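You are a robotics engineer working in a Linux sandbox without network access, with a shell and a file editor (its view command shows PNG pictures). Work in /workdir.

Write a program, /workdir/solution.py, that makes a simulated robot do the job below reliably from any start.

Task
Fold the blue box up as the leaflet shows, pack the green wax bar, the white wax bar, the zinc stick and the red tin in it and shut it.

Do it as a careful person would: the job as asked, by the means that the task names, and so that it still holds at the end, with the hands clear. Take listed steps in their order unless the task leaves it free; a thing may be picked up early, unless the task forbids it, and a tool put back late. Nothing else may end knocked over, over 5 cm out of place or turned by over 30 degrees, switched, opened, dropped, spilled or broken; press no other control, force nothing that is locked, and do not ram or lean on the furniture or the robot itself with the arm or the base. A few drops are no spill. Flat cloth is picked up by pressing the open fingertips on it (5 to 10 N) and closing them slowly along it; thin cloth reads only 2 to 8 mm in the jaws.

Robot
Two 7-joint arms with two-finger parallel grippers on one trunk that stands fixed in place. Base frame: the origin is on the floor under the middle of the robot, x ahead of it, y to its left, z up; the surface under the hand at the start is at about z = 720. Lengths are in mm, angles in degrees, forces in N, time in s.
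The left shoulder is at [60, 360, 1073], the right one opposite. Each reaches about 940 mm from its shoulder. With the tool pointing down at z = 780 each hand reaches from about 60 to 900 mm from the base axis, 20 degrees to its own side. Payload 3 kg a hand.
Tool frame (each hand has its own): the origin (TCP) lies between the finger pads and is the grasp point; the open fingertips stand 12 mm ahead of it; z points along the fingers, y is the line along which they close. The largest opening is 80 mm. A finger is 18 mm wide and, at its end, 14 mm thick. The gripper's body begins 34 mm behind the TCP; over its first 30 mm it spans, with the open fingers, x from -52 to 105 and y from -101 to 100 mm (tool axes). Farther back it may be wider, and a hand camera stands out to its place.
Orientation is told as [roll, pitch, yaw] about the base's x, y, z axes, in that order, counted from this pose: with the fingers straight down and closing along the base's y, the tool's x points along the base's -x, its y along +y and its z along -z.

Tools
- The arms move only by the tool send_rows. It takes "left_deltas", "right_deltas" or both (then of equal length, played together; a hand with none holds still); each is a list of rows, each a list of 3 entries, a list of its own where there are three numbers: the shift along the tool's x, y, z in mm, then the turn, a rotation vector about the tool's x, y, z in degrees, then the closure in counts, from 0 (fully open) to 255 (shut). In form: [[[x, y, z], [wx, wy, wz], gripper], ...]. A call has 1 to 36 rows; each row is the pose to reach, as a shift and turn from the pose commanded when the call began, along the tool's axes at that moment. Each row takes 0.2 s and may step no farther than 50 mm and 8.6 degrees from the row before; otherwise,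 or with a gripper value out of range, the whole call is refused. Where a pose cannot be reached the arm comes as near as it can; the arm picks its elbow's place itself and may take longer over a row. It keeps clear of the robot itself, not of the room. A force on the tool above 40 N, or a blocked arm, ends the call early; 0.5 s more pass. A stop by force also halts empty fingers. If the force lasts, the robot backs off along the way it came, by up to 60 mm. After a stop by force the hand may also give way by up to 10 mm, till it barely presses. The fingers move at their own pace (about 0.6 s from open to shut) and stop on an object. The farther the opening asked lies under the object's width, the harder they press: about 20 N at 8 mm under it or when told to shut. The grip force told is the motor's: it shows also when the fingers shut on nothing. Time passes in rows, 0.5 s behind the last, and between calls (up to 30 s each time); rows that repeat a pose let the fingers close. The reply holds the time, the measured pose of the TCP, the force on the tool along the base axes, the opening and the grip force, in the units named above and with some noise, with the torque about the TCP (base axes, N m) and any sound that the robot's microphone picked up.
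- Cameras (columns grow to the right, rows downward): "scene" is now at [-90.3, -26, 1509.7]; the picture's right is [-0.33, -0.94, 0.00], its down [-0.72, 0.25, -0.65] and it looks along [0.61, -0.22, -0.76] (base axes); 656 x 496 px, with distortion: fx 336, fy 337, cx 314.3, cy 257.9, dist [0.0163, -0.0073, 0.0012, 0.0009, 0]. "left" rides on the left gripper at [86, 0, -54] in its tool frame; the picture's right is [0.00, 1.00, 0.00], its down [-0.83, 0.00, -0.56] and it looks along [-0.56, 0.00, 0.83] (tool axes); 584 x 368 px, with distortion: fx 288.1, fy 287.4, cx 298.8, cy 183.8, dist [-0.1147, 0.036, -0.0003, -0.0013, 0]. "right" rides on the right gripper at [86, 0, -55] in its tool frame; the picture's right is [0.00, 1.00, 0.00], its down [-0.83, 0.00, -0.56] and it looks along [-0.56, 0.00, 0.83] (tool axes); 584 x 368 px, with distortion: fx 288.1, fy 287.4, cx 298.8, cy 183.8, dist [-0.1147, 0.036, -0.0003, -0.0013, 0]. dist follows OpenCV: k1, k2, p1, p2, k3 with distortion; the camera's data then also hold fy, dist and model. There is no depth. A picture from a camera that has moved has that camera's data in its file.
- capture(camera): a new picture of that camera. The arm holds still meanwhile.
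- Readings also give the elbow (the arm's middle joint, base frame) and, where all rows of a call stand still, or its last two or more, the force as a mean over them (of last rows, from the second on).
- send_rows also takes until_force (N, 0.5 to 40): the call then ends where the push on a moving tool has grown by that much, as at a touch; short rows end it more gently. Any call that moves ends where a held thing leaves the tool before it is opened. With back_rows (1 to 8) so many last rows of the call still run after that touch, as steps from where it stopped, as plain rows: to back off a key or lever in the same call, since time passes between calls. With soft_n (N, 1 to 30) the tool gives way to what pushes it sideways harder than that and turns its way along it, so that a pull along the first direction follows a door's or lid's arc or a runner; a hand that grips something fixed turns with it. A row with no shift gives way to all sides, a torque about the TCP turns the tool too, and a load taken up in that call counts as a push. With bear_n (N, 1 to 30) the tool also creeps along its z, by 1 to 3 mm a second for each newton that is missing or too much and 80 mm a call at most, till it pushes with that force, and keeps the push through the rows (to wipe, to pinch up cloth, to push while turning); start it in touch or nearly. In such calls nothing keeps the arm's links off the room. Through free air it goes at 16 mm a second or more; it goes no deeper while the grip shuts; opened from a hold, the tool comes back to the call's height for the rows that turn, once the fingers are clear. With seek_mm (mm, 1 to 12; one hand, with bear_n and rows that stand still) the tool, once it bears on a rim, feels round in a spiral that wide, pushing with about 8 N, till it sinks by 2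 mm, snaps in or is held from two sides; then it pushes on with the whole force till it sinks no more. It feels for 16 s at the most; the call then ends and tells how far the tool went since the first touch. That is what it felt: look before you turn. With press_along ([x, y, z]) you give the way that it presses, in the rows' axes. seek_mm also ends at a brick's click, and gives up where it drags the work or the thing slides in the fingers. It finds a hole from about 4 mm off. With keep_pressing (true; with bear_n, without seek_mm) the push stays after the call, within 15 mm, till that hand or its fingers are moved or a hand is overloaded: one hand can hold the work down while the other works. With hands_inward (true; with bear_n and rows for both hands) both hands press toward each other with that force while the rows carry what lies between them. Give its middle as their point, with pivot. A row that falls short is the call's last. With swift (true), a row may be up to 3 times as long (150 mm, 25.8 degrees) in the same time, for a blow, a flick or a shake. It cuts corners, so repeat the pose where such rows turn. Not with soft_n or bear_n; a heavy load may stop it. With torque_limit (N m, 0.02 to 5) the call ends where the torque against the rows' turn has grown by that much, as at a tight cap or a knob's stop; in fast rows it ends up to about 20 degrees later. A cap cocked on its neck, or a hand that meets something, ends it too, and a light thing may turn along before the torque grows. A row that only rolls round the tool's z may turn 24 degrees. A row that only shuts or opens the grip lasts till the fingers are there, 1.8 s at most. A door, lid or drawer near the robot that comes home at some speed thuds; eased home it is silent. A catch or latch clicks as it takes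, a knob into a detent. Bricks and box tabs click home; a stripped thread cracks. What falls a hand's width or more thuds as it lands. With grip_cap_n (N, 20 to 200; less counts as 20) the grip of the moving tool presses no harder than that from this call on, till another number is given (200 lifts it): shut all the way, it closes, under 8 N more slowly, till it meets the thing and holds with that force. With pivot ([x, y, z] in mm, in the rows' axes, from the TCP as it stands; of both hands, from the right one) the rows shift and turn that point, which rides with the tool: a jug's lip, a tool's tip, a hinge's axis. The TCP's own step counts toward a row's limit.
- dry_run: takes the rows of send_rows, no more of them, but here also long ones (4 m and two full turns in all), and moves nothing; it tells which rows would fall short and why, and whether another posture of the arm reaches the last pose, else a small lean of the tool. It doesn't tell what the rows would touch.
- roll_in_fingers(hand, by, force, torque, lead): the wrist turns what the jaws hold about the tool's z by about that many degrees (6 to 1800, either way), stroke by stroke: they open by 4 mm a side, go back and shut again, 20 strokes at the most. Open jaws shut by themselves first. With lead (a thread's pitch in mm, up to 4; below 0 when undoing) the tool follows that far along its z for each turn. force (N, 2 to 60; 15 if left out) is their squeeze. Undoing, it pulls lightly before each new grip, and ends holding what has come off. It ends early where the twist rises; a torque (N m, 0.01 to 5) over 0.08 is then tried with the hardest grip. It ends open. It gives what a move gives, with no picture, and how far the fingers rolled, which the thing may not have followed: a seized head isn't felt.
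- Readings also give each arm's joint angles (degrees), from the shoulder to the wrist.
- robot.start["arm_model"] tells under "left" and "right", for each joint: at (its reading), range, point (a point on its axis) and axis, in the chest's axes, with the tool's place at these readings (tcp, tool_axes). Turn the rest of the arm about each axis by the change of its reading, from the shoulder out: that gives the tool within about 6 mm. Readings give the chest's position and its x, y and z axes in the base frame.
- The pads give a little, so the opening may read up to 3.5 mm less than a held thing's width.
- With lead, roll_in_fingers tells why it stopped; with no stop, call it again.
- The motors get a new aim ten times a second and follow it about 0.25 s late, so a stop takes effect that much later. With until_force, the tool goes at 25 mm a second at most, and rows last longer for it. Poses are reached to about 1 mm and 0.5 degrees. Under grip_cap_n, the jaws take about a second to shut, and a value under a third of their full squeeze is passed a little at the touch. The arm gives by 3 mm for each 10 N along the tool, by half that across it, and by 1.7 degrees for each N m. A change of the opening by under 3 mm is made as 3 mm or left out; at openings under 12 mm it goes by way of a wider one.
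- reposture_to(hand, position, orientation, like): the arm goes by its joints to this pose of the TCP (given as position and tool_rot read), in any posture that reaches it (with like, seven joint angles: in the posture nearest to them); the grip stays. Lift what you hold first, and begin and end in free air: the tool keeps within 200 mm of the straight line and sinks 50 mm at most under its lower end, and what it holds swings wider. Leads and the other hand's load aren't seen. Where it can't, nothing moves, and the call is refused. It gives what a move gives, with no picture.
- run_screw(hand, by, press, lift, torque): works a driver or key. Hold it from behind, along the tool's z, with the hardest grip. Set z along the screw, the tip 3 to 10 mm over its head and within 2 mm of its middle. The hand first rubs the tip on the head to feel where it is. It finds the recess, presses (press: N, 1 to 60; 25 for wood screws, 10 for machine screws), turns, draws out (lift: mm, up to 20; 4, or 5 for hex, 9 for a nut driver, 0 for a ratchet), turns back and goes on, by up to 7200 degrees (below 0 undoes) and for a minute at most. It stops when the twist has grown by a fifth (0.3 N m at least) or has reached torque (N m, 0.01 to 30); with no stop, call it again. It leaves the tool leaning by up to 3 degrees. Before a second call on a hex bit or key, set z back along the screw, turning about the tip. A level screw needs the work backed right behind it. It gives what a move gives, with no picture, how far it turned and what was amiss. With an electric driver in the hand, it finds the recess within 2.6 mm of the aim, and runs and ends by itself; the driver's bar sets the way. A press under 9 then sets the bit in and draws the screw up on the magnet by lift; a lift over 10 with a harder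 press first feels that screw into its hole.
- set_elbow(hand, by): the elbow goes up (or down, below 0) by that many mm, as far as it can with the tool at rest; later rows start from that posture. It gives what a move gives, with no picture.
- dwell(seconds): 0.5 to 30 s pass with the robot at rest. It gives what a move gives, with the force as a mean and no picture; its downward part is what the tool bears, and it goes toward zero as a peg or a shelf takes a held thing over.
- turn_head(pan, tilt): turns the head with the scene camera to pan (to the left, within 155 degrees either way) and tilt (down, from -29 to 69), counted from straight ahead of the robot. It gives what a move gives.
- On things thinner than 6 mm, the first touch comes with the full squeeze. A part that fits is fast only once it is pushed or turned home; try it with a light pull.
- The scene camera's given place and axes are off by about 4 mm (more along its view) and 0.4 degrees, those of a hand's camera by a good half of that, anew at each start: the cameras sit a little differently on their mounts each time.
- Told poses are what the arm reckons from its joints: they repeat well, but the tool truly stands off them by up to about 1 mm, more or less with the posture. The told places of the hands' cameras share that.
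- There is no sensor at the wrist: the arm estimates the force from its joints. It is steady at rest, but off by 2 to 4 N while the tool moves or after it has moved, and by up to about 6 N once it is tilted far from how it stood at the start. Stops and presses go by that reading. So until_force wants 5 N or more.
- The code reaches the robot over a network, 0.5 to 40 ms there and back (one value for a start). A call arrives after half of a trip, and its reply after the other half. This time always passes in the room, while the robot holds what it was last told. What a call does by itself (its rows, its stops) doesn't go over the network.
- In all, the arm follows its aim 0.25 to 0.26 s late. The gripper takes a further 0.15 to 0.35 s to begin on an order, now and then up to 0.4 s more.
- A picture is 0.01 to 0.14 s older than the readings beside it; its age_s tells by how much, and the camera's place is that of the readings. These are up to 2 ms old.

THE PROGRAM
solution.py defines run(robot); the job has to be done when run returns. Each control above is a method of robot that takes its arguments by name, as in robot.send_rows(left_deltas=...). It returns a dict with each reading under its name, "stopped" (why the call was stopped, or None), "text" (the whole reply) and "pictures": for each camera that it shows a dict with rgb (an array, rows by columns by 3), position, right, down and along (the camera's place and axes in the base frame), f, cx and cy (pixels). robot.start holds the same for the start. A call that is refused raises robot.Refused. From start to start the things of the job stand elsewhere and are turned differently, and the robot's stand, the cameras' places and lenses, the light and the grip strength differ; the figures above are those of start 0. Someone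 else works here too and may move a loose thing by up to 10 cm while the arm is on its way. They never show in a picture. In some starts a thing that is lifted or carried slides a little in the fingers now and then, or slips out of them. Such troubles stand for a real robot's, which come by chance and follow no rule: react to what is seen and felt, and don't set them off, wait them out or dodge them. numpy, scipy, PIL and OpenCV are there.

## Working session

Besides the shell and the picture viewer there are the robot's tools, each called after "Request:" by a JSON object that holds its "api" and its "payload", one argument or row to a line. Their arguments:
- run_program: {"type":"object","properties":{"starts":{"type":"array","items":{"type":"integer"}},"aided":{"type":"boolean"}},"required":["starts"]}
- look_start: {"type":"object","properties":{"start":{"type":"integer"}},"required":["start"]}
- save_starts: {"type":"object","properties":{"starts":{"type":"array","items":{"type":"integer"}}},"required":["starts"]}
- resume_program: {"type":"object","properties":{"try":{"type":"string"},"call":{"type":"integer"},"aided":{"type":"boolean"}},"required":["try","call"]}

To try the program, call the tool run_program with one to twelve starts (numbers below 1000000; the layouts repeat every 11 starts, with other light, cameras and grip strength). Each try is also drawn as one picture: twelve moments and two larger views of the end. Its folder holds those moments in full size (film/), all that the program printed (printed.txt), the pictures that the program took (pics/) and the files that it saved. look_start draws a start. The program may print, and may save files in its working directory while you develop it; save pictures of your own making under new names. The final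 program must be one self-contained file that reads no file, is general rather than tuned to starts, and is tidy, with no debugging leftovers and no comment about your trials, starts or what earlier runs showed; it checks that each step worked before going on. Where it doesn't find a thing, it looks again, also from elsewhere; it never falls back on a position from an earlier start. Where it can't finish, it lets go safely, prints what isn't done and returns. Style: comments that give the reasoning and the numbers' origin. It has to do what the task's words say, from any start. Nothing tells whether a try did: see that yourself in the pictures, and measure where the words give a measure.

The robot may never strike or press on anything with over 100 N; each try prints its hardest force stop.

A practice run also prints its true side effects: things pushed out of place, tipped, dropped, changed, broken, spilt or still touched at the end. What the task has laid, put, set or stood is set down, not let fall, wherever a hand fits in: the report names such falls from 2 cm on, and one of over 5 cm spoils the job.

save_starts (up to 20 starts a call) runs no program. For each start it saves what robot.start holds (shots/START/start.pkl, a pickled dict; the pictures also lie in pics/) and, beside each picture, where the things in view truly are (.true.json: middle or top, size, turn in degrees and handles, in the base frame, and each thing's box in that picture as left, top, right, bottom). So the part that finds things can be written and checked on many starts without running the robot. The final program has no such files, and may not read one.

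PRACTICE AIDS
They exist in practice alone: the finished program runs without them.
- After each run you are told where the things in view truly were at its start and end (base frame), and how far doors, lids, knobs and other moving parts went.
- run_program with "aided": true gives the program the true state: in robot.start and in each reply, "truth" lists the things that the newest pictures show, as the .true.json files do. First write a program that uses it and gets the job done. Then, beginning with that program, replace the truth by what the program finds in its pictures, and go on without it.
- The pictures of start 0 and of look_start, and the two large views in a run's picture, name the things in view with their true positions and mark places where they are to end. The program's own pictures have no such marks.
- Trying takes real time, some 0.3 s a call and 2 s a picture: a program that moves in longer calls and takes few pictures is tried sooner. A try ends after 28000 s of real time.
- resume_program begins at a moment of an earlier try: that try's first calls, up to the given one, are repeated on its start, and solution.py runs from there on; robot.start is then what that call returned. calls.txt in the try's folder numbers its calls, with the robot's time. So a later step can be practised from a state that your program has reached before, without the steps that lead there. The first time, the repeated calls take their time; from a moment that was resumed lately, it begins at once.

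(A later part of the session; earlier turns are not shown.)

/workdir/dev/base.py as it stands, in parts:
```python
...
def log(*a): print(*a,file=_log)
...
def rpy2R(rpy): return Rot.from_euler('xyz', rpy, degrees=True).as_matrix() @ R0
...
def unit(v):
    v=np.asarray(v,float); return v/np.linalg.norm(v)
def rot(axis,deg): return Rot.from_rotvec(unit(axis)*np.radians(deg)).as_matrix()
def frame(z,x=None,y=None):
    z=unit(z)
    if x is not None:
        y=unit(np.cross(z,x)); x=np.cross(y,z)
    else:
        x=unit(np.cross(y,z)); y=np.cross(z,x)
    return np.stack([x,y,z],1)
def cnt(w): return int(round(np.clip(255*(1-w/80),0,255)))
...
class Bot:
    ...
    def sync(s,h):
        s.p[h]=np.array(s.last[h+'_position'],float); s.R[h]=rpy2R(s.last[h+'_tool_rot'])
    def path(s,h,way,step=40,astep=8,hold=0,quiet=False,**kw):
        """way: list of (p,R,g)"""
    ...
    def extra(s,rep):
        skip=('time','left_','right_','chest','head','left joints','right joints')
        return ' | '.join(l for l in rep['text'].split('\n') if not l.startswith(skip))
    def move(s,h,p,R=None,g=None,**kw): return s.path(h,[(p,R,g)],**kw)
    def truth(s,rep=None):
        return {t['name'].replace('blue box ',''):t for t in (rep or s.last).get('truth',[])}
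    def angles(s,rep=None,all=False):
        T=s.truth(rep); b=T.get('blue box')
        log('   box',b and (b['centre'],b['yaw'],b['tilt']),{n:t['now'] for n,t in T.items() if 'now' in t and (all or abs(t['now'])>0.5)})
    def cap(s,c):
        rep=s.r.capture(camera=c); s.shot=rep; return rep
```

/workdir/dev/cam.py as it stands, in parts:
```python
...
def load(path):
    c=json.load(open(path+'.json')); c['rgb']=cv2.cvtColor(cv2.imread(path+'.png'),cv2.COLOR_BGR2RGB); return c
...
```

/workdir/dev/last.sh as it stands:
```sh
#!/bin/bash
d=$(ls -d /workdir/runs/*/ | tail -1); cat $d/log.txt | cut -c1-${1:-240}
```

```bash
/workdir/dev/last.sh
```

```text
t3.0 left [ 628.6 -248.   920. ] err [-0.   0.2  0.6] 0.1 F [0.7, 0.0, 2.1] w 0.0 
t4.5 left [ 628.6 -248.   745. ] err [-0.1  0.4  0.2] 0.4 F [0.6, -0.9, 1.7] w 0.0 
t6.1 left [ 628.6 -248.   725. ] err [ 0.3  0.2 13.1] 0.3 F [0.5, 0.3, 1.4] w 0.0 stopped in row 5 (left hand): TOUCH
t8.0 left [ 628.9 -247.8  738.1] err [ 1.7 -1.2 -0.3] 0.5 F [-7.9, 3.9, 28.0] w 0.0 
   box ([630.0, -285.0, 721.0], -91.0, 0) {}
t10.2 right [ 625.3 -438.   870. ] err [-0.1  0.5  0.1] 0.2 F [1.1, 1.6, -0.5] w 0.0 
t12.0 right [ 625.3 -438.   732.3] err [-0.5  0.7  0.4] 0.2 F [1.8, 0.5, -0.4] w 0.0 
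t13.8 right [ 625.5 -423.4  732.3] err [-0.7 -5.3  0.8] 0.6 F [0.2, -11.6, 1.2] w 0.0 
   box ([630.0, -285.0, 721.0], -91.0, 0) {}
t16.7 right [ 625.6 -421.   745.6] err [-0.6 -5.   0.1] 0.6 F [2.4, -9.6, -3.1] w 0.0 
   box ([630.0, -285.0, 721.0], -91.0, 0) {'right side': 19.2}
t19.6 right [ 625.7 -414.3  757.4] err [-0.6 -4.1  1.5] 0.5 F [1.7, -7.6, -1.3] w 0.0 
   box ([631.0, -284.0, 721.0], -91.0, 0) {'right side': 41.8}
t21.6 right [ 625.3 -439.3  757.4] err [ 0.  -0.1 -0.3] 0.2 F [0.9, 0.9, 0.2] w 0.0 
   box ([631.0, -284.0, 721.0], -91.0, 0) {'right side': 16.4}
   box ([631.0, -285.0, 721.0], -91.0, 0) {'right side': 16.4}
t30.1 right [ 625. -453.  800.] err [0.1 0.8 0.8] 0.5 F [2.3, 0.0, 1.2] w 0.0 
t31.2 right [ 625.3 -436.6  737.1] err [-0.1 -0.2 -0.3] 0.2 F [1.7, 0.5, 0.8] w 0.0 
t32.1 right [ 625.9 -404.2  753.4] err [  0.6 -20.7 -16.4] 0.4 F [2.1, 0.5, 0.3] w 0.0 stops so far: 1, the hardest at 40 N | stopped in row 3 (left hand): the force on the tool passed its limit at 40 N (the readings are from after the stop
   box ([631.0, -283.0, 721.0], -91.0, 0) {'right side': 19.3}
t35.1 right [ 625.7 -416.6  737.1] err [-0.7  0.7  1. ] 0.1 F [1.8, 0.0, 0.7] w 0.0 stops so far: 1, the hardest at 40 N
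   box ([631.0, -275.0, 721.0], -92.0, 0) {'right side': 21.9, 'left side': 0.7}
   box ([631.0, -275.0, 721.0], -92.0, 0) {'right side': 22.0, 'left side': 0.7}
t44.8 right [ 626.1 -389.4  758.2] err [-0.3 -0.6  0.7] 0.2 F [3.5, -4.2, -1.5] w 0.0 stops so far: 1, the hardest at 40 N
   box ([632.0, -271.0, 724.0], -91.0, 1) {'right side': 63.5, 'left side': 1.4}
t47.5 right [ 625.7 -416.6  737.1] err [-0.5  1.   1.1] 0.1 F [1.2, 1.2, 0.6] w 0.0 stops so far: 1, the hardest at 40 N
   box ([631.0, -271.0, 721.0], -91.0, 0) {'right side': 31.1, 'left side': 1.4}
   box ([631.0, -271.0, 721.0], -91.0, 0) {'right side': 31.1, 'left side': 1.4}
t57.8 right [ 626.3 -381.6  757.6] err [-1.   0.8  1. ] 0.1 F [3.0, 0.3, 0.7] w 0.0 stops so far: 1, the hardest at 40 N
   box ([631.0, -271.0, 721.0], -91.0, 0) {'right side': 31.1, 'left side': 1.4}
t60.8 right [ 625.7 -415.7  739.5] err [-0.4  1.   0.9] 0.1 F [2.2, 0.6, 1.1] w 0.0 stops so far: 1, the hardest at 40 N
   box ([631.0, -271.0, 721.0], -91.0, 0) {'right side': 30.3, 'left side': 1.4}
   box ([631.0, -271.0, 721.0], -91.0, 0) {'right side': 30.2, 'left side': 1.4}
t71.7 right [ 626.4 -374.2  754.9] err [-0.6  0.7  0.9] 0.1 F [2.7, 1.1, 1.7] w 0.0 stops so far: 1, the hardest at 40 N
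   box ([631.0, -271.0, 721.0], -91.0, 0) {'right side': 30.2, 'left side': 1.4}
t75.0 right [ 625.7 -416.6  737.1] err [-0.4  0.8  0.8] 0.1 F [1.6, 0.6, 0.7] w 0.0 stops so far: 1, the hardest at 40 N
   box ([631.0, -271.0, 721.0], -91.0, 0) {'right side': 30.2, 'left side': 1.4}
   box ([631.0, -271.0, 721.0], -91.0, 0) {'right side': 30.2, 'left side': 1.4}
   box ([631.0, -271.0, 721.0], -91.0, 0) {'right side': 30.2, 'left side': 1.4}
```

```bash
cd /workdir; python3 - <<'EOF'
s=open('dev/base.py').read()
s=s.replace("'left joints','right joints')","'left joints','right joints','stops so far')").replace("[:200]",".replace('(the readings are from after the stop)','')[:260]")
open('dev/base.py','w').write(s)
EOF
cat dev/base.py > solution.py; cat >> solution.py <<'EOF'
def run(robot):
    b=Bot(robot)
    T=b.truth(); bx=T['blue box']; yaw=bx['yaw']
    Q=rot([0,0,1],yaw); O=np.array([*bx['centre'][:2],720.])
    W=lambda x,y,z: O+Q@np.array([x,y,z])
    Z=np.array([0,0,1.]); ex,ey=Q[:,0],Q[:,1]
    b.move('right',b.p['right']+60*Z)
    b.move('left',b.p['left']+30*Z)
    b.move('left',W(-35,0,25))
    b.move('left',W(-35,0,5),until_force=6,step=3)
    b.move('left',b.p['left'],hold=6,bear_n=18,keep_pressing=True,press_along=(b.R['left'].T@-Z).tolist())
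    O[:2]=b.truth()['blue box']['centre'][:2]
    Rr=frame(unit(-Z-0.7*ex),x=ex)
    b.move('right',W(170,0,80),Rr)
    def at(a,r=26):
        a=np.radians(a); e=W(91.5+r*np.cos(a)+1.5*np.sin(a),0,1.5+r*np.sin(a)-1.5*np.cos(a))
        return (e-Rr@np.array([-9 if a<np.radians(125) else -9,0,12.]),)
    b.move('right',at(28)[0]+20*ex)
    a0=28
    for a1 in (75,90,105,120,135):
        b.path('right',[at(a) for a in range(a0,a1+1,5)],hold=3); b.angles()
        b.path('right',[at(a) for a in range(a1,a0-1,-10)],hold=3); b.angles()
    b.last=robot.dwell(seconds=10); b.angles()
    b.cap('right')
EOF
```

```text
(no output)
```

Request:
{"api": "resume_program", "payload": {
  "try": "009_start7",
  "call": 10,
  "aided": true
}}

```text
start 7: the program ran to its end; ended at 77 s after 19 calls; force stops 2, the hardest at 66 N; side effects: kit box is still touched; picture: runs/010_start7/film.png
truly, at the start (base frame, mm): blue box middle [628.0, -283.0, 721.0], turned -91.0 degrees; green wax bar middle [508.0, -56.0, 732.0], turned -62.0 degrees; blue box inside top [629.0, -283.0, 723.0], turned -91.0 degrees; white wax bar middle [599.0, 6.0, 732.0], turned 4.0 degrees; zinc stick middle [561.0, -484.0, 733.0], turned 80.0 degrees; red tin middle [762.0, -463.0, 731.0], turned 30.0 degrees; blue box left side middle [630.0, -172.0, 721.0], turned to 0.0 degrees (shut 90.0, open 0.0); blue box left front ear middle [540.0, -171.0, 721.0], turned to 0.0 degrees (shut 90.0, open 0.0); blue box left back ear middle [718.0, -174.0, 721.0], turned to 0.0 degrees (shut 90.0, open 0.0); blue box right front ear middle [536.0, -393.0, 721.0], turned to 0.0 degrees (shut 90.0, open 0.0); blue box inner wall middle [494.0, -281.0, 721.0], turned to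 0.0 degrees (shut 90.0, open 0.0); blue box left lid wing middle [804.0, -185.0, 721.0], turned to 0.0 degrees (shut 90.0, open 0.0); blue box wall top middle [516.0, -281.0, 721.0], turned to -0.0 degrees (shut 90.0, open 0.0); blue box front wall middle [539.0, -282.0, 721.0], turned to -0.0 degrees (shut 90.0, open 0.0); blue box right side middle [626.0, -394.0, 721.0], turned to 0.0 degrees (shut 90.0, open 0.0); blue box back wall middle [716.0, -285.0, 721.0], turned to -0.0 degrees (shut 90.0, open 0.0)
truly, at the end (base frame, mm): blue box middle [636.0, -249.0, 721.0], turned -91.0 degrees; green wax bar middle [508.0, -56.0, 732.0], turned -62.0 degrees; blue box inside top [638.0, -249.0, 723.0], turned -91.0 degrees; white wax bar middle [599.0, 6.0, 732.0], turned 4.0 degrees; zinc stick middle [561.0, -484.0, 733.0], turned 80.0 degrees; red tin middle [762.0, -463.0, 731.0], turned 30.0 degrees; blue box right side middle [634.0, -358.0, 729.0], turned to 23.0 degrees (shut 90.0, open 0.0); blue box front wall middle [547.0, -247.0, 722.0], turned to 0.0 degrees (shut 90.0, open 0.0); blue box back wall middle [725.0, -250.0, 721.0], turned to 0.0 degrees (shut 90.0, open 0.0); blue box right front ear middle [544.0, -356.0, 729.0], turned to 0.0 degrees (shut 90.0, open 0.0); blue box right back ear middle [722.0, -360.0, 729.0], turned to 0.0 degrees (shut 90.0, open 0.0); blue box wall top middle [525.0, -246.0, 722.0], turned to -0.0 degrees (shut 90.0, open 0.0); blue box left side middle [638.0, -137.0, 722.0], turned to 0.0 degrees (shut 90.0, open 0.0); blue box inner wall middle [502.0, -246.0, 722.0], turned to -0.0 degrees (shut 90.0, open 0.0); blue box left front ear middle [548.0, -136.0, 722.0], turned to 0.0 degrees (shut 90.0, open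 0.0); blue box left back ear middle [726.0, -139.0, 722.0], turned to 0.1 degrees (shut 90.0, open 0.0)
truly, parts that move: blue box left side turns from 90 (shut) to 0 (open) degrees: 0 at the start, 0 to 0 on the way, 0 at the end; blue box left front ear turns from 90 (shut) to 0 (open) degrees: 0 at the start, 0 to 0 on the way, 0 at the end; blue box left back ear turns from 90 (shut) to 0 (open) degrees: 0 at the start, 0 to 0.1 on the way, 0.1 at the end; blue box right front ear turns from 90 (shut) to 0 (open) degrees: 0 at the start, 0 to 0 on the way, 0 at the end; blue box inner wall turns from 90 (shut) to 0 (open) degrees: 0 at the start, 0 to 0 on the way, -0 at the end; blue box left lid wing turns from 90 (shut) to 0 (open) degrees: 0 at the start, 0 to 0 on the way, 0 at the end; blue box wall top turns from 90 (shut) to 0 (open) degrees: -0 at the start, -0 to -0 on the way, -0 at the end; blue box front wall turns from 90 (shut) to 0 (open) degrees: -0 at the start, -0 to 0.1 on the way, 0 at the end
```

```bash
/workdir/dev/last.sh 330
```

```text
t22.5 right [ 625.3 -439.7  817. ] err [-0.1  0.4  0.3] 0.1 F [1.0, 0.2, -1.1] w 0.0 
t23.4 left [ 631.4 -248.9  767.7] err [ -2.9   1.  -16.3] 0.5 F [0.6, 0.3, 0.2] w 0.0 
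t24.4 left [ 631.6 -249.   745. ] err [-2.2  0.4 -6.6] 0.5 F [1.7, 0.6, 2.3] w 7.6 stopped in row 1 (left hand): the force on the tool passed its limit at 66 N ; the commanded pose is now the measured one
t25.4 left [ 631.6 -249.   725. ] err [-2.6  0.1 13.3] 0.0 F [-0.2, -0.9, 1.8] w 0.0 stopped in row 2 (left hand): TOUCH
t27.4 left [ 629.  -248.9  738.3] err [ 1.2 -0.3 -0.3] 0.3 F [-2.4, -0.2, 16.9] w 0.0 
t30.3 right [ 629. -455.  800.] err [-0.1  0.1  0.1] 0.3 F [2.6, 1.0, 1.7] w 0.0 
t31.4 right [ 629.4 -434.4  737.1] err [ 0.4  0.4 -0.1] 0.2 F [2.6, 0.9, 1.9] w 0.0 
t34.6 right [ 630.  -399.8  750.6] err [  2.1 -10.1   7. ] 0.6 F [-1.6, -16.6, 16.6] w 0.0 
   box ([634.0, -282.0, 721.0], -91.0, 0) {'right side': 50.4}
t36.7 right [ 629.8 -412.9  739.9] err [ 1.9 -7.8  4.4] 0.6 F [3.2, -13.5, 10.2] w 0.0 
   box ([634.0, -282.0, 721.0], -91.0, 0) {'right side': 24.7}
t40.5 right [ 630.1 -393.1  752.1] err [  2.4 -10.2   9.5] 0.6 F [-1.6, -16.0, 21.3] w 0.0 
   box ([634.0, -281.0, 721.0], -91.0, 0) {'right side': 61.7}
t43.0 right [ 629.7 -414.   737.9] err [ 2.3 -7.8  4.1] 0.7 F [3.6, -12.8, 8.9] w 0.0 
   box ([634.0, -281.0, 721.0], -91.0, 0) {'right side': 21.0}
t47.4 right [ 630.2 -386.4  751.8] err [ 2.4 -8.6 13.2] 0.4 F [-2.9, -12.9, 31.8] w 0.0 
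   box ([634.0, -281.0, 721.0], -91.0, 0) {'right side': 74.4}
t50.1 right [ 629.8 -412.9  739.9] err [ 2.5 -7.3  4.9] 0.5 F [2.8, -11.4, 9.1] w 0.0 
   box ([635.0, -281.0, 721.0], -91.0, 0) {'right side': 25.5}
t54.5 right [ 630.3 -379.9  749.8] err [ 3.2 -9.7 15.4] 0.3 F [2.4, 1.1, 0.9] w 10.0 stopped in row 19 (right hand): the force on the tool passed its limit at 43 N ; the commanded pose is now the measured one
   box ([635.0, -279.0, 722.0], -91.0, 0) {'right side': 39.1}
t57.6 right [ 629.7 -414.   737.9] err [-0.3 -0.8  0.3] 0.1 F [2.3, 1.1, 2.9] w 0.0 
   box ([635.0, -279.0, 721.0], -91.0, 0) {'right side': 7.4}
t63.2 right [ 630.4 -374.1  746.2] err [ 1.2 -4.4  1.4] 0.5 F [2.1, -3.3, 4.4] w 0.0 
   box ([636.0, -249.0, 721.0], -91.0, 0) {'right side': 17.2}
t66.5 right [ 629.8 -412.9  739.9] err [ 0.5 -0.5  0.2] 0.1 F [2.3, 2.2, 1.3] w 0.0 
   box ([636.0, -249.0, 721.0], -91.0, 0) {'right side': 23.0}
   box ([636.0, -249.0, 721.0], -91.0, 0) {'right side': 23.0}
```

```bash
cd /workdir
cat > dev/kin.py <<'EOF'
import numpy as np, pickle
from scipy.spatial.transform import Rotation as Rot
_m=pickle.load(open('/workdir/shots/0/start.pkl','rb'))['arm_model']
CH=np.array([0,0,1073.])
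def _rod(a,t):
    K=np.array([[0,-a[2],a[1]],[a[2],0,-a[0]],[-a[1],a[0],0]]); return np.eye(3)+np.sin(t)*K+(1-np.cos(t))*K@K
class Arm:
    def __init__(s,h,m=None):
        m=(m or _m)[h]; s.at=np.array(m['at']); s.lo,s.hi=np.array(m['range']).T
        s.pt=np.array(m['point'])+CH; s.ax=np.array(m['axis']); s.ax/=np.linalg.norm(s.ax,axis=1)[:,None]
        s.tcp=np.array(m['tcp'])+CH; s.Rt=np.array(m['tool_axes']).T
    def fk(s,q):
        R=np.eye(3); t=np.zeros(3); P=[];A=[]
        for i in range(7):
            P.append(R@s.pt[i]+t); A.append(R@s.ax[i])
            r=_rod(s.ax[i],np.radians(q[i]-s.at[i])); t=t+R@(s.pt[i]-r@s.pt[i]); R=R@r
        return R@s.tcp+t,R@s.Rt,np.array(P),np.array(A)
    def ik(s,p,R,q,it=40):
        q=np.array(q,float)
        for _ in range(it):
            p0,R0,P,A=s.fk(q)
            e=np.r_[(p-p0)/300,Rot.from_matrix(R@R0.T).as_rotvec()]
            if np.linalg.norm(e)<1e-3: break
            J=np.vstack([np.cross(A,p0-P).T/300,A.T])
            for k in range(3):
                dq=np.degrees(J.T@np.linalg.solve(J@J.T+2e-3*np.eye(6),e))
                bad=((q<=s.lo)&(dq<0))|((q>=s.hi)&(dq>0))
                if not bad.any(): break
                J[:,bad]=0
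            q=np.clip(q+dq*min(1,15/max(np.abs(dq).max(),1e-9)),s.lo,s.hi)
        return q,np.linalg.norm(e[:3])*300,np.degrees(np.linalg.norm(e[3:]))
EOF
cat dev/base.py > solution.py; cat >> solution.py <<'EOF'
def run(robot):
    b=Bot(robot)
    T=b.truth(); bx=T['blue box']; yaw=bx['yaw']
    Q=rot([0,0,1],yaw); O=np.array([*bx['centre'][:2],720.])
    W=lambda x,y,z: O+Q@np.array([x,y,z])
    Z=np.array([0,0,1.]); ex,ey=Q[:,0],Q[:,1]
    b.move('right',b.p['right']+100*Z)
    b.move('left',b.p['left']+70*Z,hold=2); b.sync('left')
    Rl=frame(unit(-Z+0.3*ex),x=-ex)
    b.move('left',W(-50,0,25),Rl)
    b.move('left',W(-50,0,5),until_force=6,step=3)
    b.move('left',b.p['left']-9*Z,hold=3)
    O[:2]=b.truth()['blue box']['centre'][:2]
    b.move('right',W(190,0,150),frame(-Z,x=ey*0.1+ex))
    b.move('right',W(190,0,150),frame(-Z,x=-ey))
    b.move('right',W(190,0,150),frame(-Z,x=-ex))
    Rr=frame(unit(-Z-0.8*ex),x=-ex)
    b.move('right',W(170,0,80),Rr)
    def at(a,r=28):
        a=np.radians(a); e=W(91.5+r*np.cos(a)+1.5*np.sin(a),0,1.5+r*np.sin(a)-1.5*np.cos(a))
        return (e-Rr@np.array([9 if a<np.radians(125) else -9,0,12.]),)
    b.move('right',at(22,36)[0]+20*ex)
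    b.move('right',at(22,36)[0])
    b.path('right',[at(30,36),at(40,33),at(50,30)],hold=2); b.angles()
    a0=50
    for a1 in (75,90,105,120):
        b.path('right',[at(a) for a in range(a0,a1+1,5)],hold=3); b.angles()
        b.path('right',[at(a) for a in range(a1,39,-10)]+[at(30,33)],hold=3); b.angles(); a0=40
    b.last=robot.dwell(seconds=10); b.angles()
    b.cap('right')
EOF
```

```text
(no output)
```

Request:
{"api": "resume_program", "payload": {
  "try": "009_start7",
  "call": 10,
  "aided": true
}}

```text
start 7: the program ran to its end; ended at 76 s after 22 calls; force stops 1, the hardest at 46 N; side effects: kit box is still touched; picture: runs/011_start7/film.png
truly, at the start (base frame, mm): blue box middle [628.0, -283.0, 721.0], turned -91.0 degrees; green wax bar middle [508.0, -56.0, 732.0], turned -62.0 degrees; blue box inside top [629.0, -283.0, 723.0], turned -91.0 degrees; white wax bar middle [599.0, 6.0, 732.0], turned 4.0 degrees; zinc stick middle [561.0, -484.0, 733.0], turned 80.0 degrees; red tin middle [762.0, -463.0, 731.0], turned 30.0 degrees; blue box left side middle [630.0, -172.0, 721.0], turned to 0.0 degrees (shut 90.0, open 0.0); blue box left front ear middle [540.0, -171.0, 721.0], turned to 0.0 degrees (shut 90.0, open 0.0); blue box left back ear middle [718.0, -174.0, 721.0], turned to 0.0 degrees (shut 90.0, open 0.0); blue box right front ear middle [536.0, -393.0, 721.0], turned to 0.0 degrees (shut 90.0, open 0.0); blue box inner wall middle [494.0, -281.0, 721.0], turned to 0.0 degrees (shut 90.0, open 0.0); blue box left lid wing middle [804.0, -185.0, 721.0], turned to 0.0 degrees (shut 90.0, open 0.0); blue box wall top middle [516.0, -281.0, 721.0], turned to -0.0 degrees (shut 90.0, open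 0.0); blue box front wall middle [539.0, -282.0, 721.0], turned to -0.0 degrees (shut 90.0, open 0.0); blue box right side middle [626.0, -394.0, 721.0], turned to 0.0 degrees (shut 90.0, open 0.0); blue box back wall middle [716.0, -285.0, 721.0], turned to -0.0 degrees (shut 90.0, open 0.0)
truly, at the end (base frame, mm): blue box middle [634.0, -278.0, 721.0], turned -91.0 degrees; green wax bar middle [508.0, -56.0, 732.0], turned -62.0 degrees; blue box inside top [635.0, -278.0, 723.0], turned -91.0 degrees; white wax bar middle [599.0, 6.0, 732.0], turned 4.0 degrees; zinc stick middle [561.0, -484.0, 733.0], turned 80.0 degrees; red tin middle [762.0, -463.0, 731.0], turned 30.0 degrees; blue box right side middle [632.0, -387.0, 729.0], turned to 23.0 degrees (shut 90.0, open 0.0); blue box left side middle [636.0, -167.0, 722.0], turned to 0.0 degrees (shut 90.0, open 0.0); blue box right front ear middle [542.0, -386.0, 729.0], turned to 0.0 degrees (shut 90.0, open 0.0); blue box right back ear middle [720.0, -389.0, 729.0], turned to 0.0 degrees (shut 90.0, open 0.0); blue box back wall middle [722.0, -279.0, 721.0], turned to 0.0 degrees (shut 90.0, open 0.0); blue box front wall middle [545.0, -276.0, 722.0], turned to 0.0 degrees (shut 90.0, open 0.0); blue box left front ear middle [546.0, -165.0, 722.0], turned to 0.0 degrees (shut 90.0, open 0.0); blue box wall top middle [522.0, -276.0, 722.0], turned to -0.0 degrees (shut 90.0, open 0.0); blue box inner wall middle [500.0, -275.0, 722.0], turned to -0.0 degrees (shut 90.0, open 0.0); blue box lid middle [806.0, -281.0, 721.0], turned to -0.0 degrees (shut 90.0, open 0.0)
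truly, parts that move: blue box left side turns from 90 (shut) to 0 (open) degrees: 0 at the start, 0 to 0 on the way, 0 at the end; blue box left front ear turns from 90 (shut) to 0 (open) degrees: 0 at the start, 0 to 0 on the way, 0 at the end; blue box left back ear turns from 90 (shut) to 0 (open) degrees: 0 at the start, 0 to 0 on the way, 0 at the end; blue box right front ear turns from 90 (shut) to 0 (open) degrees: 0 at the start, 0 to 0 on the way, 0 at the end; blue box inner wall turns from 90 (shut) to 0 (open) degrees: 0 at the start, 0 to 0 on the way, -0 at the end; blue box left lid wing turns from 90 (shut) to 0 (open) degrees: 0 at the start, 0 to 0 on the way, 0 at the end; blue box wall top turns from 90 (shut) to 0 (open) degrees: -0 at the start, -0 to -0 on the way, -0 at the end; blue box front wall turns from 90 (shut) to 0 (open) degrees: -0 at the start, -0 to -0 on the way, 0 at the end
```

```bash
/workdir/dev/last.sh 330
```

```text
t22.7 right [ 625.3 -439.7  857. ] err [0.2 0.5 0.5] 0.1 F [0.3, -0.8, 0.2] w 0.0 
t24.1 left [ 631.4 -248.9  807.7] err [ -2.3   0.4 -16.1] 0.5 F [1.3, -0.1, 1.2] w 0.0 
t25.0 left [ 631.9 -234.   745. ] err [ 0.4 -0.2  0.1] 0.2 F [0.5, -0.7, 1.8] w 0.0 
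t26.5 left [ 631.9 -234.   725. ] err [ 0.5  0.  12.3] 0.2 F [1.2, 0.0, 3.2] w 0.0 stopped in row 5 (left hand): TOUCH
t27.9 left [ 632.4 -234.   728.3] err [ 1.  -0.9  8.9] 0.4 F [-3.6, 0.8, 16.6] w 0.0 
t30.8 right [ 627.7 -475.   870. ] err [0.6 0.2 0.3] 0.2 F [2.0, 2.0, -0.2] w 0.0 
t33.8 right [ 627.7 -475.   870. ] err [ 0.  -0.5  0.1] 0.3 F [1.3, 0.7, 0.8] w 0.0 
t36.7 right [ 627.7 -475.   870. ] err [0.3 0.5 0.5] 0.1 F [2.2, 0.4, 0.1] w 0.0 
t38.3 right [ 628. -455.  800.] err [0.5 0.7 0.1] 0.3 F [2.0, 1.7, 1.0] w 0.0 
t39.2 right [ 628.2 -444.9  737.3] err [0.5 0.4 0.5] 0.2 F [4.0, 1.1, 2.3] w 0.0 
t40.0 right [ 628.6 -424.9  737.3] err [ 0.5 -1.8  1.1] 0.2 F [4.7, -5.2, 3.1] w 0.0 
t41.5 right [ 628.8 -411.4  747.3] err [ 0.7 -5.6  2.4] 0.5 F [2.6, -10.7, 5.5] w 0.0 
   box ([632.0, -284.0, 721.0], -91.0, 0) {'right side': 27.1}
t43.9 right [ 629.  -399.7  751.9] err [ 1.4 -9.7  5.1] 0.7 F [0.7, -15.9, 12.1] w 0.0 
   box ([632.0, -282.0, 721.0], -91.0, 0) {'right side': 39.8}
t46.0 right [ 628.6 -420.3  740.4] err [ 0.6  0.2 -0. ] 0.2 F [2.3, 2.5, 2.9] w 0.0 
   box ([633.0, -282.0, 721.0], -91.0, 0) {'right side': 13.0}
t49.4 right [ 629.1 -392.5  753.2] err [  1.5 -12.6   7.8] 0.8 F [-0.9, -16.7, 16.8] w 0.0 
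   box ([633.0, -281.0, 721.0], -91.0, 0) {'right side': 49.5}
t51.9 right [ 628.6 -420.3  740.4] err [0.7 0.4 0.5] 0.2 F [2.6, 1.6, 1.0] w 0.0 
   box ([633.0, -282.0, 721.0], -91.0, 0) {'right side': 14.3}
t55.9 right [ 629.3 -385.2  752.7] err [  1.3 -13.7  11.6] 0.8 F [-4.7, -18.6, 26.8] w 0.0 
   box ([634.0, -281.0, 721.0], -91.0, 0) {'right side': 61.4}
t58.6 right [ 628.6 -420.3  740.4] err [0.3 0.4 0.5] 0.1 F [2.4, 0.8, 2.6] w 0.0 
   box ([633.0, -281.0, 721.0], -91.0, 0) {'right side': 15.3}
t62.5 right [ 629.4 -378.3  750.2] err [  1.2 -16.5  12.7] 0.5 F [2.9, 2.6, 1.0] w 0.0 stopped in row 17 (right hand): the force on the tool passed its limit at 46 N ; the commanded pose is now the measured one
   box ([634.0, -277.0, 721.0], -91.0, 0) {'right side': 31.1}
t65.7 right [ 628.6 -420.3  740.4] err [ 0.3 -2.1  2.1] 0.3 F [3.2, 1.2, 1.0] w 0.0 
   box ([634.0, -278.0, 721.0], -91.0, 0) {'right side': 23.0}
   box ([634.0, -278.0, 721.0], -91.0, 0) {'right side': 23.0}
```

```bash
cd /workdir; 
cat dev/base.py > solution.py; cat >> solution.py <<'EOF'
def run(robot):
    b=Bot(robot)
    T=b.truth(); bx=T['blue box']; yaw=bx['yaw']
    Q=rot([0,0,1],yaw); O=np.array([*bx['centre'][:2],720.])
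    W=lambda x,y,z: O+Q@np.array([x,y,z])
    Z=np.array([0,0,1.]); ex,ey=Q[:,0],Q[:,1]
    O[:2]=b.truth()['blue box']['centre'][:2]
    Rr=b.R['right']
    def at(a,d=9,pre=0):
        a=np.radians(a); L=39 if a<np.pi/2 else 39-d
        e=W(91.5+L*np.cos(a)+1.5*np.sin(a)-pre,0,1.5+L*np.sin(a)-1.5*np.cos(a)-(d if a<np.pi/2 else 0))
        return (e-Rr@np.array([9,0,12.]),Rr)
    b.move('right',W(170,0,120))
    Rr=frame(-Z,x=-ex)
    b.move('right',W(170,0,120),Rr)
    a0=b.truth()['right side']['now']
    for a1 in (60,90,110,130,150):
        b.move('right',at(a0)[0]+15*ex); b.move('right',at(a0)[0],step=10)
        b.path('right',[at(a,pre=max(0,(50-a)/10)) for a in np.linspace(a0,a1,int((a1-a0)/5)+1)],hold=3); b.angles()
        b.path('right',[at(a) for a in np.arange(a1,90,-10)]+[(at(min(a1,90))[0]+45*ex,)],step=10,hold=3); b.angles()
        a0=b.truth()['right side']['now']
    b.last=robot.dwell(seconds=10); b.angles()
    b.cap('right')
EOF
```

```text
(no output)
```

Request:
{"api": "resume_program", "payload": {
  "try": "011_start7",
  "call": 18,
  "aided": true
}}

```text
start 7: the program ran to its end; ended at 92 s after 24 calls; force stops 0; side effects: kit box is still touched; picture: runs/012_start7/film.png
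truly, at the start (base frame, mm): blue box middle [628.0, -283.0, 721.0], turned -91.0 degrees; green wax bar middle [508.0, -56.0, 732.0], turned -62.0 degrees; blue box inside top [629.0, -283.0, 723.0], turned -91.0 degrees; white wax bar middle [599.0, 6.0, 732.0], turned 4.0 degrees; zinc stick middle [561.0, -484.0, 733.0], turned 80.0 degrees; red tin middle [762.0, -463.0, 731.0], turned 30.0 degrees; blue box left side middle [630.0, -172.0, 721.0], turned to 0.0 degrees (shut 90.0, open 0.0); blue box left front ear middle [540.0, -171.0, 721.0], turned to 0.0 degrees (shut 90.0, open 0.0); blue box left back ear middle [718.0, -174.0, 721.0], turned to 0.0 degrees (shut 90.0, open 0.0); blue box right front ear middle [536.0, -393.0, 721.0], turned to 0.0 degrees (shut 90.0, open 0.0); blue box inner wall middle [494.0, -281.0, 721.0], turned to 0.0 degrees (shut 90.0, open 0.0); blue box left lid wing middle [804.0, -185.0, 721.0], turned to 0.0 degrees (shut 90.0, open 0.0); blue box wall top middle [516.0, -281.0, 721.0], turned to -0.0 degrees (shut 90.0, open 0.0); blue box front wall middle [539.0, -282.0, 721.0], turned to -0.0 degrees (shut 90.0, open 0.0); blue box right side middle [626.0, -394.0, 721.0], turned to 0.0 degrees (shut 90.0, open 0.0); blue box back wall middle [716.0, -285.0, 721.0], turned to -0.0 degrees (shut 90.0, open 0.0)
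truly, at the end (base frame, mm): blue box middle [632.0, -284.0, 721.0], turned -91.0 degrees; green wax bar middle [508.0, -56.0, 732.0], turned -62.0 degrees; blue box inside top [634.0, -285.0, 723.0], turned -91.0 degrees; white wax bar middle [599.0, 6.0, 732.0], turned 4.0 degrees; zinc stick middle [561.0, -484.0, 733.0], turned 80.0 degrees; red tin middle [762.0, -463.0, 731.0], turned 30.0 degrees; blue box right side middle [630.0, -381.0, 740.0], turned to 73.7 degrees (shut 90.0, open 0.0); blue box left side middle [634.0, -173.0, 722.0], turned to 0.3 degrees (shut 90.0, open 0.0); blue box back wall middle [721.0, -286.0, 721.0], turned to 0.0 degrees (shut 90.0, open 0.0); blue box right back ear middle [718.0, -383.0, 740.0], turned to -1.3 degrees (shut 90.0, open 0.0); blue box right front ear middle [540.0, -380.0, 740.0], turned to -1.3 degrees (shut 90.0, open 0.0); blue box front wall middle [543.0, -283.0, 722.0], turned to 0.0 degrees (shut 90.0, open 0.0); blue box left front ear middle [544.0, -172.0, 722.0], turned to 0.0 degrees (shut 90.0, open 0.0); blue box wall top middle [520.0, -283.0, 722.0], turned to -0.0 degrees (shut 90.0, open 0.0); blue box inner wall middle [498.0, -282.0, 722.0], turned to -0.0 degrees (shut 90.0, open 0.0); blue box lid middle [804.0, -287.0, 722.0], turned to -0.0 degrees (shut 90.0, open 0.0)
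truly, parts that move: blue box left side turns from 90 (shut) to 0 (open) degrees: 0 at the start, 0 to 0.3 on the way, 0.3 at the end; blue box left front ear turns from 90 (shut) to 0 (open) degrees: 0 at the start, 0 to 0 on the way, 0 at the end; blue box left back ear turns from 90 (shut) to 0 (open) degrees: 0 at the start, 0 to 0 on the way, 0 at the end; blue box right front ear turns from 90 (shut) to 0 (open) degrees: 0 at the start, -1.7 to 0 on the way, -1.3 at the end; blue box inner wall turns from 90 (shut) to 0 (open) degrees: 0 at the start, 0 to 0 on the way, -0 at the end; blue box left lid wing turns from 90 (shut) to 0 (open) degrees: 0 at the start, 0 to 0 on the way, 0 at the end; blue box wall top turns from 90 (shut) to 0 (open) degrees: -0 at the start, -0 to -0 on the way, -0 at the end; blue box front wall turns from 90 (shut) to 0 (open) degrees: -0 at the start, -0 to -0 on the way, 0 at the end
```

```bash
/workdir/dev/last.sh 330; head -20 /workdir/runs/011_start7/calls.txt
```

```text
t37.6 right [ 628. -455.  840.] err [-0.2 -0.5  0.1] 0.2 F [1.6, 0.9, 0.1] w 0.0 
t38.4 right [ 628. -455.  840.] err [-0.3 -0.5 -0.4] 0.1 F [1.5, 0.9, 0.4] w 0.0 
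t39.5 right [ 628.3 -438.3  734.1] err [-0.4 -1.1 -0.7] 0.1 F [1.0, 0.3, 0.6] w 0.0 
t40.5 right [ 628.6 -423.3  734.1] err [-0.8 -0.7 -0.3] 0.1 F [2.7, -1.1, 0.0] w 0.0 
t43.4 right [ 628.9 -406.3  757.5] err [-0.3 -1.7 -1.2] 0.1 F [2.4, -3.1, -1.5] w 0.0 
   box ([631.0, -285.0, 721.0], -91.0, 0) {'right side': 57.3}
t45.6 right [ 628.1 -451.3  757.5] err [-0.2 -0.7  0.1] 0.1 F [1.3, 2.3, 0.0] w 0.0 
   box ([631.0, -285.0, 721.0], -91.0, 0) {'right side': 26.8}
t46.5 right [ 628.4 -436.   740.7] err [-0.2 -0.6 -0.4] 0.1 F [2.1, 0.5, -0.1] w 0.0 
t47.4 right [ 628.6 -421.   740.7] err [-0.2 -0.8 -0.5] 0.1 F [1.8, -0.3, 0.7] w 0.0 
t51.2 right [ 629.2 -387.   763.5] err [-0.3 -2.4  0.1] 0.1 F [0.8, -2.5, 1.7] w 0.0 
   box ([632.0, -284.0, 721.0], -91.0, 0) {'right side': 86.8}
t53.3 right [ 628.4 -432.   763.5] err [-0.6 -0.1  0. ] 0.1 F [1.0, 0.8, -1.1] w 0.0 
   box ([632.0, -285.0, 721.0], -91.0, 0) {'right side': 43.0}
t54.1 right [ 628.5 -430.   750. ] err [-0.5 -0.1 -0. ] 0.1 F [1.0, 1.2, -1.0] w 0.0 
t55.0 right [ 628.7 -415.   750. ] err [-0.8 -0.3 -0. ] 0.1 F [1.3, 0.2, 0.3] w 0.0 
t59.0 right [ 629.4 -376.6  762.2] err [-0.5 -2.2  0.2] 0.1 F [1.3, -4.2, 0.8] w 0.0 
   box ([632.0, -284.0, 721.0], -91.0, 0) {'right side': 106.6}
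t61.7 right [ 628.4 -432.   763.5] err [-0.4 -0.6 -0.8] 0.1 F [1.9, 1.9, 0.2] w 0.0 
   box ([632.0, -284.0, 721.0], -91.0, 0) {'right side': 54.8}
t62.5 right [ 628.6 -424.2  755.5] err [ 0.1 -1.   0.4] 0.0 F [1.2, 2.0, 0.7] w 0.0 
t63.6 right [ 628.8 -409.2  755.5] err [-0.  -0.4 -0.5] 0.1 F [0.8, 0.9, -0.5] w 0.0 
t67.9 right [ 629.6 -367.4  757.4] err [-0.1 -2.6  1.4] 0.4 F [0.6, -5.2, 3.1] w 0.0 
   box ([632.0, -284.0, 721.0], -91.0, 0) {'right side': 124.6}
t71.1 right [ 628.4 -432.   763.5] err [-0.1 -0.5 -0.5] 0.1 F [1.5, 1.8, 0.7] w 0.0 
   box ([632.0, -284.0, 721.0], -91.0, 0) {'right side': 65.0}
t72.0 right [ 628.7 -418.3  759.2] err [-0.8 -0.7 -0.4] 0.1 F [2.0, 1.6, -0.9] w 0.0 
t72.9 right [ 628.9 -403.3  759.2] err [-0.5 -0.6 -0.8] 0.1 F [2.2, 0.6, -0.5] w 0.0 
t78.0 right [ 629.7 -360.3  749.8] err [ 0.5 -6.1  5. ] 2.3 F [0.0, -12.9, 10.0] w 0.0 
   box ([632.0, -284.0, 721.0], -91.0, 0) {'right side': 135.2, 'right back ear': -1.7, 'right front ear': -1.7}
t81.6 right [ 628.4 -432.   763.5] err [-0.4 -0.5 -0.2] 0.1 F [1.3, 1.4, 0.9] w 0.0 
   box ([632.0, -284.0, 721.0], -91.0, 0) {'right side': 73.7, 'right front ear': -1.3, 'right back ear': -1.3}
   box ([632.0, -284.0, 721.0], -91.0, 0) {'right side': 73.7, 'right back ear': -1.3, 'right front ear': -1.3}
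1 3.0 s send_rows
2 4.5 s send_rows
3 6.1 s send_rows
4 8.0 s send_rows
5 10.2 s send_rows
6 12.0 s send_rows
7 13.8 s send_rows
8 16.7 s send_rows
9 19.6 s send_rows
10 21.6 s send_rows
11 22.7 s send_rows
12 24.1 s send_rows
13 25.0 s send_rows
14 26.5 s send_rows
15 27.9 s send_rows
16 30.8 s send_rows
17 33.8 s send_rows
18 36.7 s send_rows
19 38.3 s send_rows
20 39.2 s send_rows
```

```bash
cd /workdir
cat dev/base.py > solution.py; cat >> solution.py <<'EOF'
def run(robot):
    b=Bot(robot)
    T=b.truth(); bx=T['blue box']; yaw=bx['yaw']
    Q=rot([0,0,1],yaw); O=np.array([*bx['centre'][:2],720.])
    W=lambda x,y,z: O+Q@np.array([x,y,z])
    Z=np.array([0,0,1.]); ex,ey=Q[:,0],Q[:,1]
    b.move('left',[450,200,1050])
    def pose(xin,zin,tilt,w,g=None):
        t=np.radians(tilt); u=ex*np.cos(t)+Z*np.sin(t); z=ex*np.sin(t)-Z*np.cos(t)
        return W(xin,0,zin)+u*w/2-12*z, frame(z,y=-u), cnt(w if g is None else g)
    def rep():
        r=b.last; R=rpy2R(r['right_tool_rot']); p=np.array(r['right_position']); w=r['right_gripper_width']
        log('   in',np.round(Q.T@(p+R@[0,w/2,12]-O),1),'out',np.round(Q.T@(p+R@[0,-w/2,12]-O),1),'gf',r['right_gripper_force'],'T',r['right_torque']); b.angles()
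    b.move('right',*pose(75,100,-1.5,60))
    b.move('right',*pose(75,8,-1.5,60),hold=2)
    b.cap('right'); rep()
    b.move('right',*pose(75,-11,-0.5,60),hold=2,step=5); rep()
    b.move('right',*pose(75,-11,-0.5,56,44),hold=6,grip_cap_n=20); rep()
    for t in (1,3,5,7,10,13,16,20):
        h=56*np.sin(np.radians(t+0.5)); a=np.arcsin(min(h/39,0.9))
        w=np.hypot(h,56-39*(1-np.cos(a)))
        b.move('right',*pose(75,-11+14*np.sin(np.radians(t)),t,w,44),hold=2); rep()
    b.cap('right'); b.angles(b.shot)
EOF
```

```text
(no output)
```

Request:
{"api": "run_program", "payload": {
  "starts": [7],
  "aided": true
}}

```text
start 7: the program ran to its end; ended at 22 s after 15 calls; force stops 0; side effects: kit box is still touched; picture: runs/013_start7/film.png
truly, at the start (base frame, mm): blue box middle [628.0, -283.0, 721.0], turned -91.0 degrees; green wax bar middle [508.0, -56.0, 732.0], turned -62.0 degrees; blue box inside top [629.0, -283.0, 723.0], turned -91.0 degrees; white wax bar middle [599.0, 6.0, 732.0], turned 4.0 degrees; zinc stick middle [561.0, -484.0, 733.0], turned 80.0 degrees; red tin middle [762.0, -463.0, 731.0], turned 30.0 degrees; blue box left side middle [630.0, -172.0, 721.0], turned to 0.0 degrees (shut 90.0, open 0.0); blue box left front ear middle [540.0, -171.0, 721.0], turned to 0.0 degrees (shut 90.0, open 0.0); blue box left back ear middle [718.0, -174.0, 721.0], turned to 0.0 degrees (shut 90.0, open 0.0); blue box right front ear middle [536.0, -393.0, 721.0], turned to 0.0 degrees (shut 90.0, open 0.0); blue box inner wall middle [494.0, -281.0, 721.0], turned to 0.0 degrees (shut 90.0, open 0.0); blue box left lid wing middle [804.0, -185.0, 721.0], turned to 0.0 degrees (shut 90.0, open 0.0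); blue box wall top middle [516.0, -281.0, 721.0], turned to -0.0 degrees (shut 90.0, open 0.0); blue box front wall middle [539.0, -282.0, 721.0], turned to -0.0 degrees (shut 90.0, open 0.0); blue box right side middle [626.0, -394.0, 721.0], turned to 0.0 degrees (shut 90.0, open 0.0); blue box back wall middle [716.0, -285.0, 721.0], turned to -0.0 degrees (shut 90.0, open 0.0)
truly, at the end (base frame, mm): blue box middle [630.0, -283.0, 721.0], turned -91.0 degrees; green wax bar middle [508.0, -56.0, 732.0], turned -62.0 degrees; blue box inside top [631.0, -283.0, 723.0], turned -91.0 degrees; white wax bar middle [599.0, 6.0, 732.0], turned 4.0 degrees; zinc stick middle [561.0, -484.0, 733.0], turned 80.0 degrees; red tin middle [762.0, -463.0, 731.0], turned 30.0 degrees; blue box right side middle [628.0, -394.0, 724.0], turned to 7.8 degrees (shut 90.0, open 0.0); blue box right back ear middle [716.0, -395.0, 724.0], turned to 0.0 degrees (shut 90.0, open 0.0); blue box right front ear middle [538.0, -393.0, 724.0], turned to 0.0 degrees (shut 90.0, open 0.0); blue box back wall middle [718.0, -284.0, 722.0], turned to 0.0 degrees (shut 90.0, open 0.0); blue box front wall middle [541.0, -282.0, 722.0], turned to 0.1 degrees (shut 90.0, open 0.0); blue box wall top middle [518.0, -282.0, 722.0], turned to -0.0 degrees (shut 90.0, open 0.0); blue box inner wall middle [495.0, -281.0, 722.0], turned to -0.0 degrees (shut 90.0, open 0.0); blue box right lid wing middle [803.0, -387.0, 722.0], turned to 0.0 degrees (shut 90.0, open 0.0); blue box lid middle [802.0, -286.0, 722.0], turned to -0.0 degrees (shut 90.0, open 0.0); blue box left side middle [631.0, -172.0, 722.0], turned to 0.0 degrees (shut 90.0, open 0.0)
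truly, parts that move: blue box left side turns from 90 (shut) to 0 (open) degrees: 0 at the start, 0 to 0 on the way, 0 at the end; blue box left front ear turns from 90 (shut) to 0 (open) degrees: 0 at the start, 0 to 0 on the way, 0 at the end; blue box left back ear turns from 90 (shut) to 0 (open) degrees: 0 at the start, 0 to 0 on the way, 0 at the end; blue box right front ear turns from 90 (shut) to 0 (open) degrees: 0 at the start, 0 to 0 on the way, 0 at the end; blue box inner wall turns from 90 (shut) to 0 (open) degrees: 0 at the start, 0 to 0 on the way, -0 at the end; blue box left lid wing turns from 90 (shut) to 0 (open) degrees: 0 at the start, 0 to 0 on the way, 0 at the end; blue box wall top turns from 90 (shut) to 0 (open) degrees: -0 at the start, -0 to -0 on the way, -0 at the end; blue box front wall turns from 90 (shut) to 0 (open) degrees: -0 at the start, -0 to 0.1 on the way, 0.1 at the end
```

```bash
/workdir/dev/last.sh 200
```

```text
t2.2 left [ 450.  200. 1050.] err [-0.6  0.4 -1.1] 0.2 F [0.3, -1.1, 2.1] w 80.0 
t4.3 right [ 626.2 -388.3  831.2] err [ 0.1  0.3 -0. ] 0.4 F [1.5, 1.5, -0.6] w 60.0 
t5.9 right [ 626.2 -388.3  739.2] err [0.  0.1 0.1] 0.2 F [0.2, 0.7, 1.3] w 60.0 
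   in [74.9 -0.1  8. ] out [1.349e+02 1.000e-01 6.600e+00] gf 0.1 T [0.0, -0.05, -0.03]
   box ([628.0, -283.0, 721.0], -91.0, 0) {}
t7.7 right [ 626.2 -388.1  720.7] err [ 1.7 -0.3 12.7] 1.4 F [-10.3, -0.3, 27.0] w 60.0 
   in [75.   1.6  2.3] out [135.    2.    0.5] gf 0.3 T [0.91, 0.11, 0.31]
   box ([629.0, -283.0, 721.0], -91.0, 0) {}
t9.6 right [ 626.2 -386.1  720.8] err [ 2.6 -1.1 12.6] 1.4 F [-7.6, -2.9, 29.0] w 55.2 
   in [76.2  2.7  2.3] out [131.4   2.7   0.5] gf 18.2 T [0.93, 0.12, 0.11]
   box ([629.0, -283.0, 721.0], -91.0, 0) {}
t10.8 right [ 626.2 -385.8  721.7] err [ 2.4 -1.  12.4] 1.4 F [-6.9, -1.5, 25.1] w 55.2 
   in [76.1  2.5  2.2] out [131.3   2.5   2. ] gf 17.8 T [0.85, 0.22, -0.02]
   box ([629.0, -283.0, 721.0], -91.0, 0) {'right side': 2.3}
t11.9 right [ 626.2 -385.3  723.2] err [ 2.4 -1.  12.1] 1.4 F [-4.8, -2.3, 24.2] w 55.0 
   in [76.1  2.5  2.5] out [131.1   2.6   4.1] gf 16.9 T [0.9, 0.26, 0.03]
   box ([629.0, -283.0, 721.0], -91.0, 0) {'right side': 5.5}
t13.6 right [ 626.2 -384.8  724.6] err [ 2.8 -1.3 11.9] 1.3 F [-4.6, -2.2, 22.0] w 54.0 
   in [76.9  2.9  2.7] out [130.8   2.9   6.3] gf 18.5 T [0.94, 0.11, -0.09]
   box ([629.0, -283.0, 721.0], -91.0, 0) {'right side': 8.5}
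t15.3 right [ 626.2 -384.2  726. ] err [ 2.8 -1.6 11.6] 1.5 F [-3.3, -2.9, 21.7] w 53.2 
   in [77.5  2.9  3.1] out [130.4   2.9   8.3] gf 18.3 T [0.88, 0.03, -0.1]
   box ([630.0, -283.0, 721.0], -91.0, 0) {'right side': 10.9}
t17.0 right [ 626.2 -383.3  728.1] err [ 3.1 -1.8 10.9] 1.6 F [-3.8, -5.0, 21.2] w 52.2 
   in [78.   3.2  3.3] out [129.6   3.2  11. ] gf 19.4 T [0.87, -0.08, 0.04]
   box ([630.0, -283.0, 721.0], -91.0, 0) {'right side': 15.2}
t18.7 right [ 626.3 -382.2  730.1] err [ 3.2 -1.9 10.9] 1.2 F [-2.4, -5.5, 18.7] w 50.8 
   in [78.7  3.5  4. ] out [128.4   3.3  14.5] gf 17.9 T [0.71, -0.08, 0.11]
   box ([630.0, -283.0, 721.0], -91.0, 0) {'right side': 20.7}
t20.3 right [ 626.3 -381.1  732. ] err [ 3.1 -2.2 10.6] 1.3 F [-2.2, -5.7, 21.6] w 49.6 
   in [79.4  3.4  4.6] out [127.3   3.2  17.4] gf 17.8 T [0.77, 0.0, 0.02]
   box ([630.0, -283.0, 721.0], -91.0, 0) {'right side': 25.2}
t21.5 right [ 626.3 -379.4  734.4] err [ 3.4 -0.1  9.6] 1.1 F [-0.9, -1.3, 17.5] w 43.4 
   in [79.8  3.5  5.6] out [120.9   3.3  19.7] gf 0.0 T [0.55, -0.19, -0.06]
   box ([630.0, -283.0, 721.0], -91.0, 0) {'right side': 7.8}
   box ([630.0, -283.0, 721.0], -91.0, 0) {'right side': 7.8}
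```

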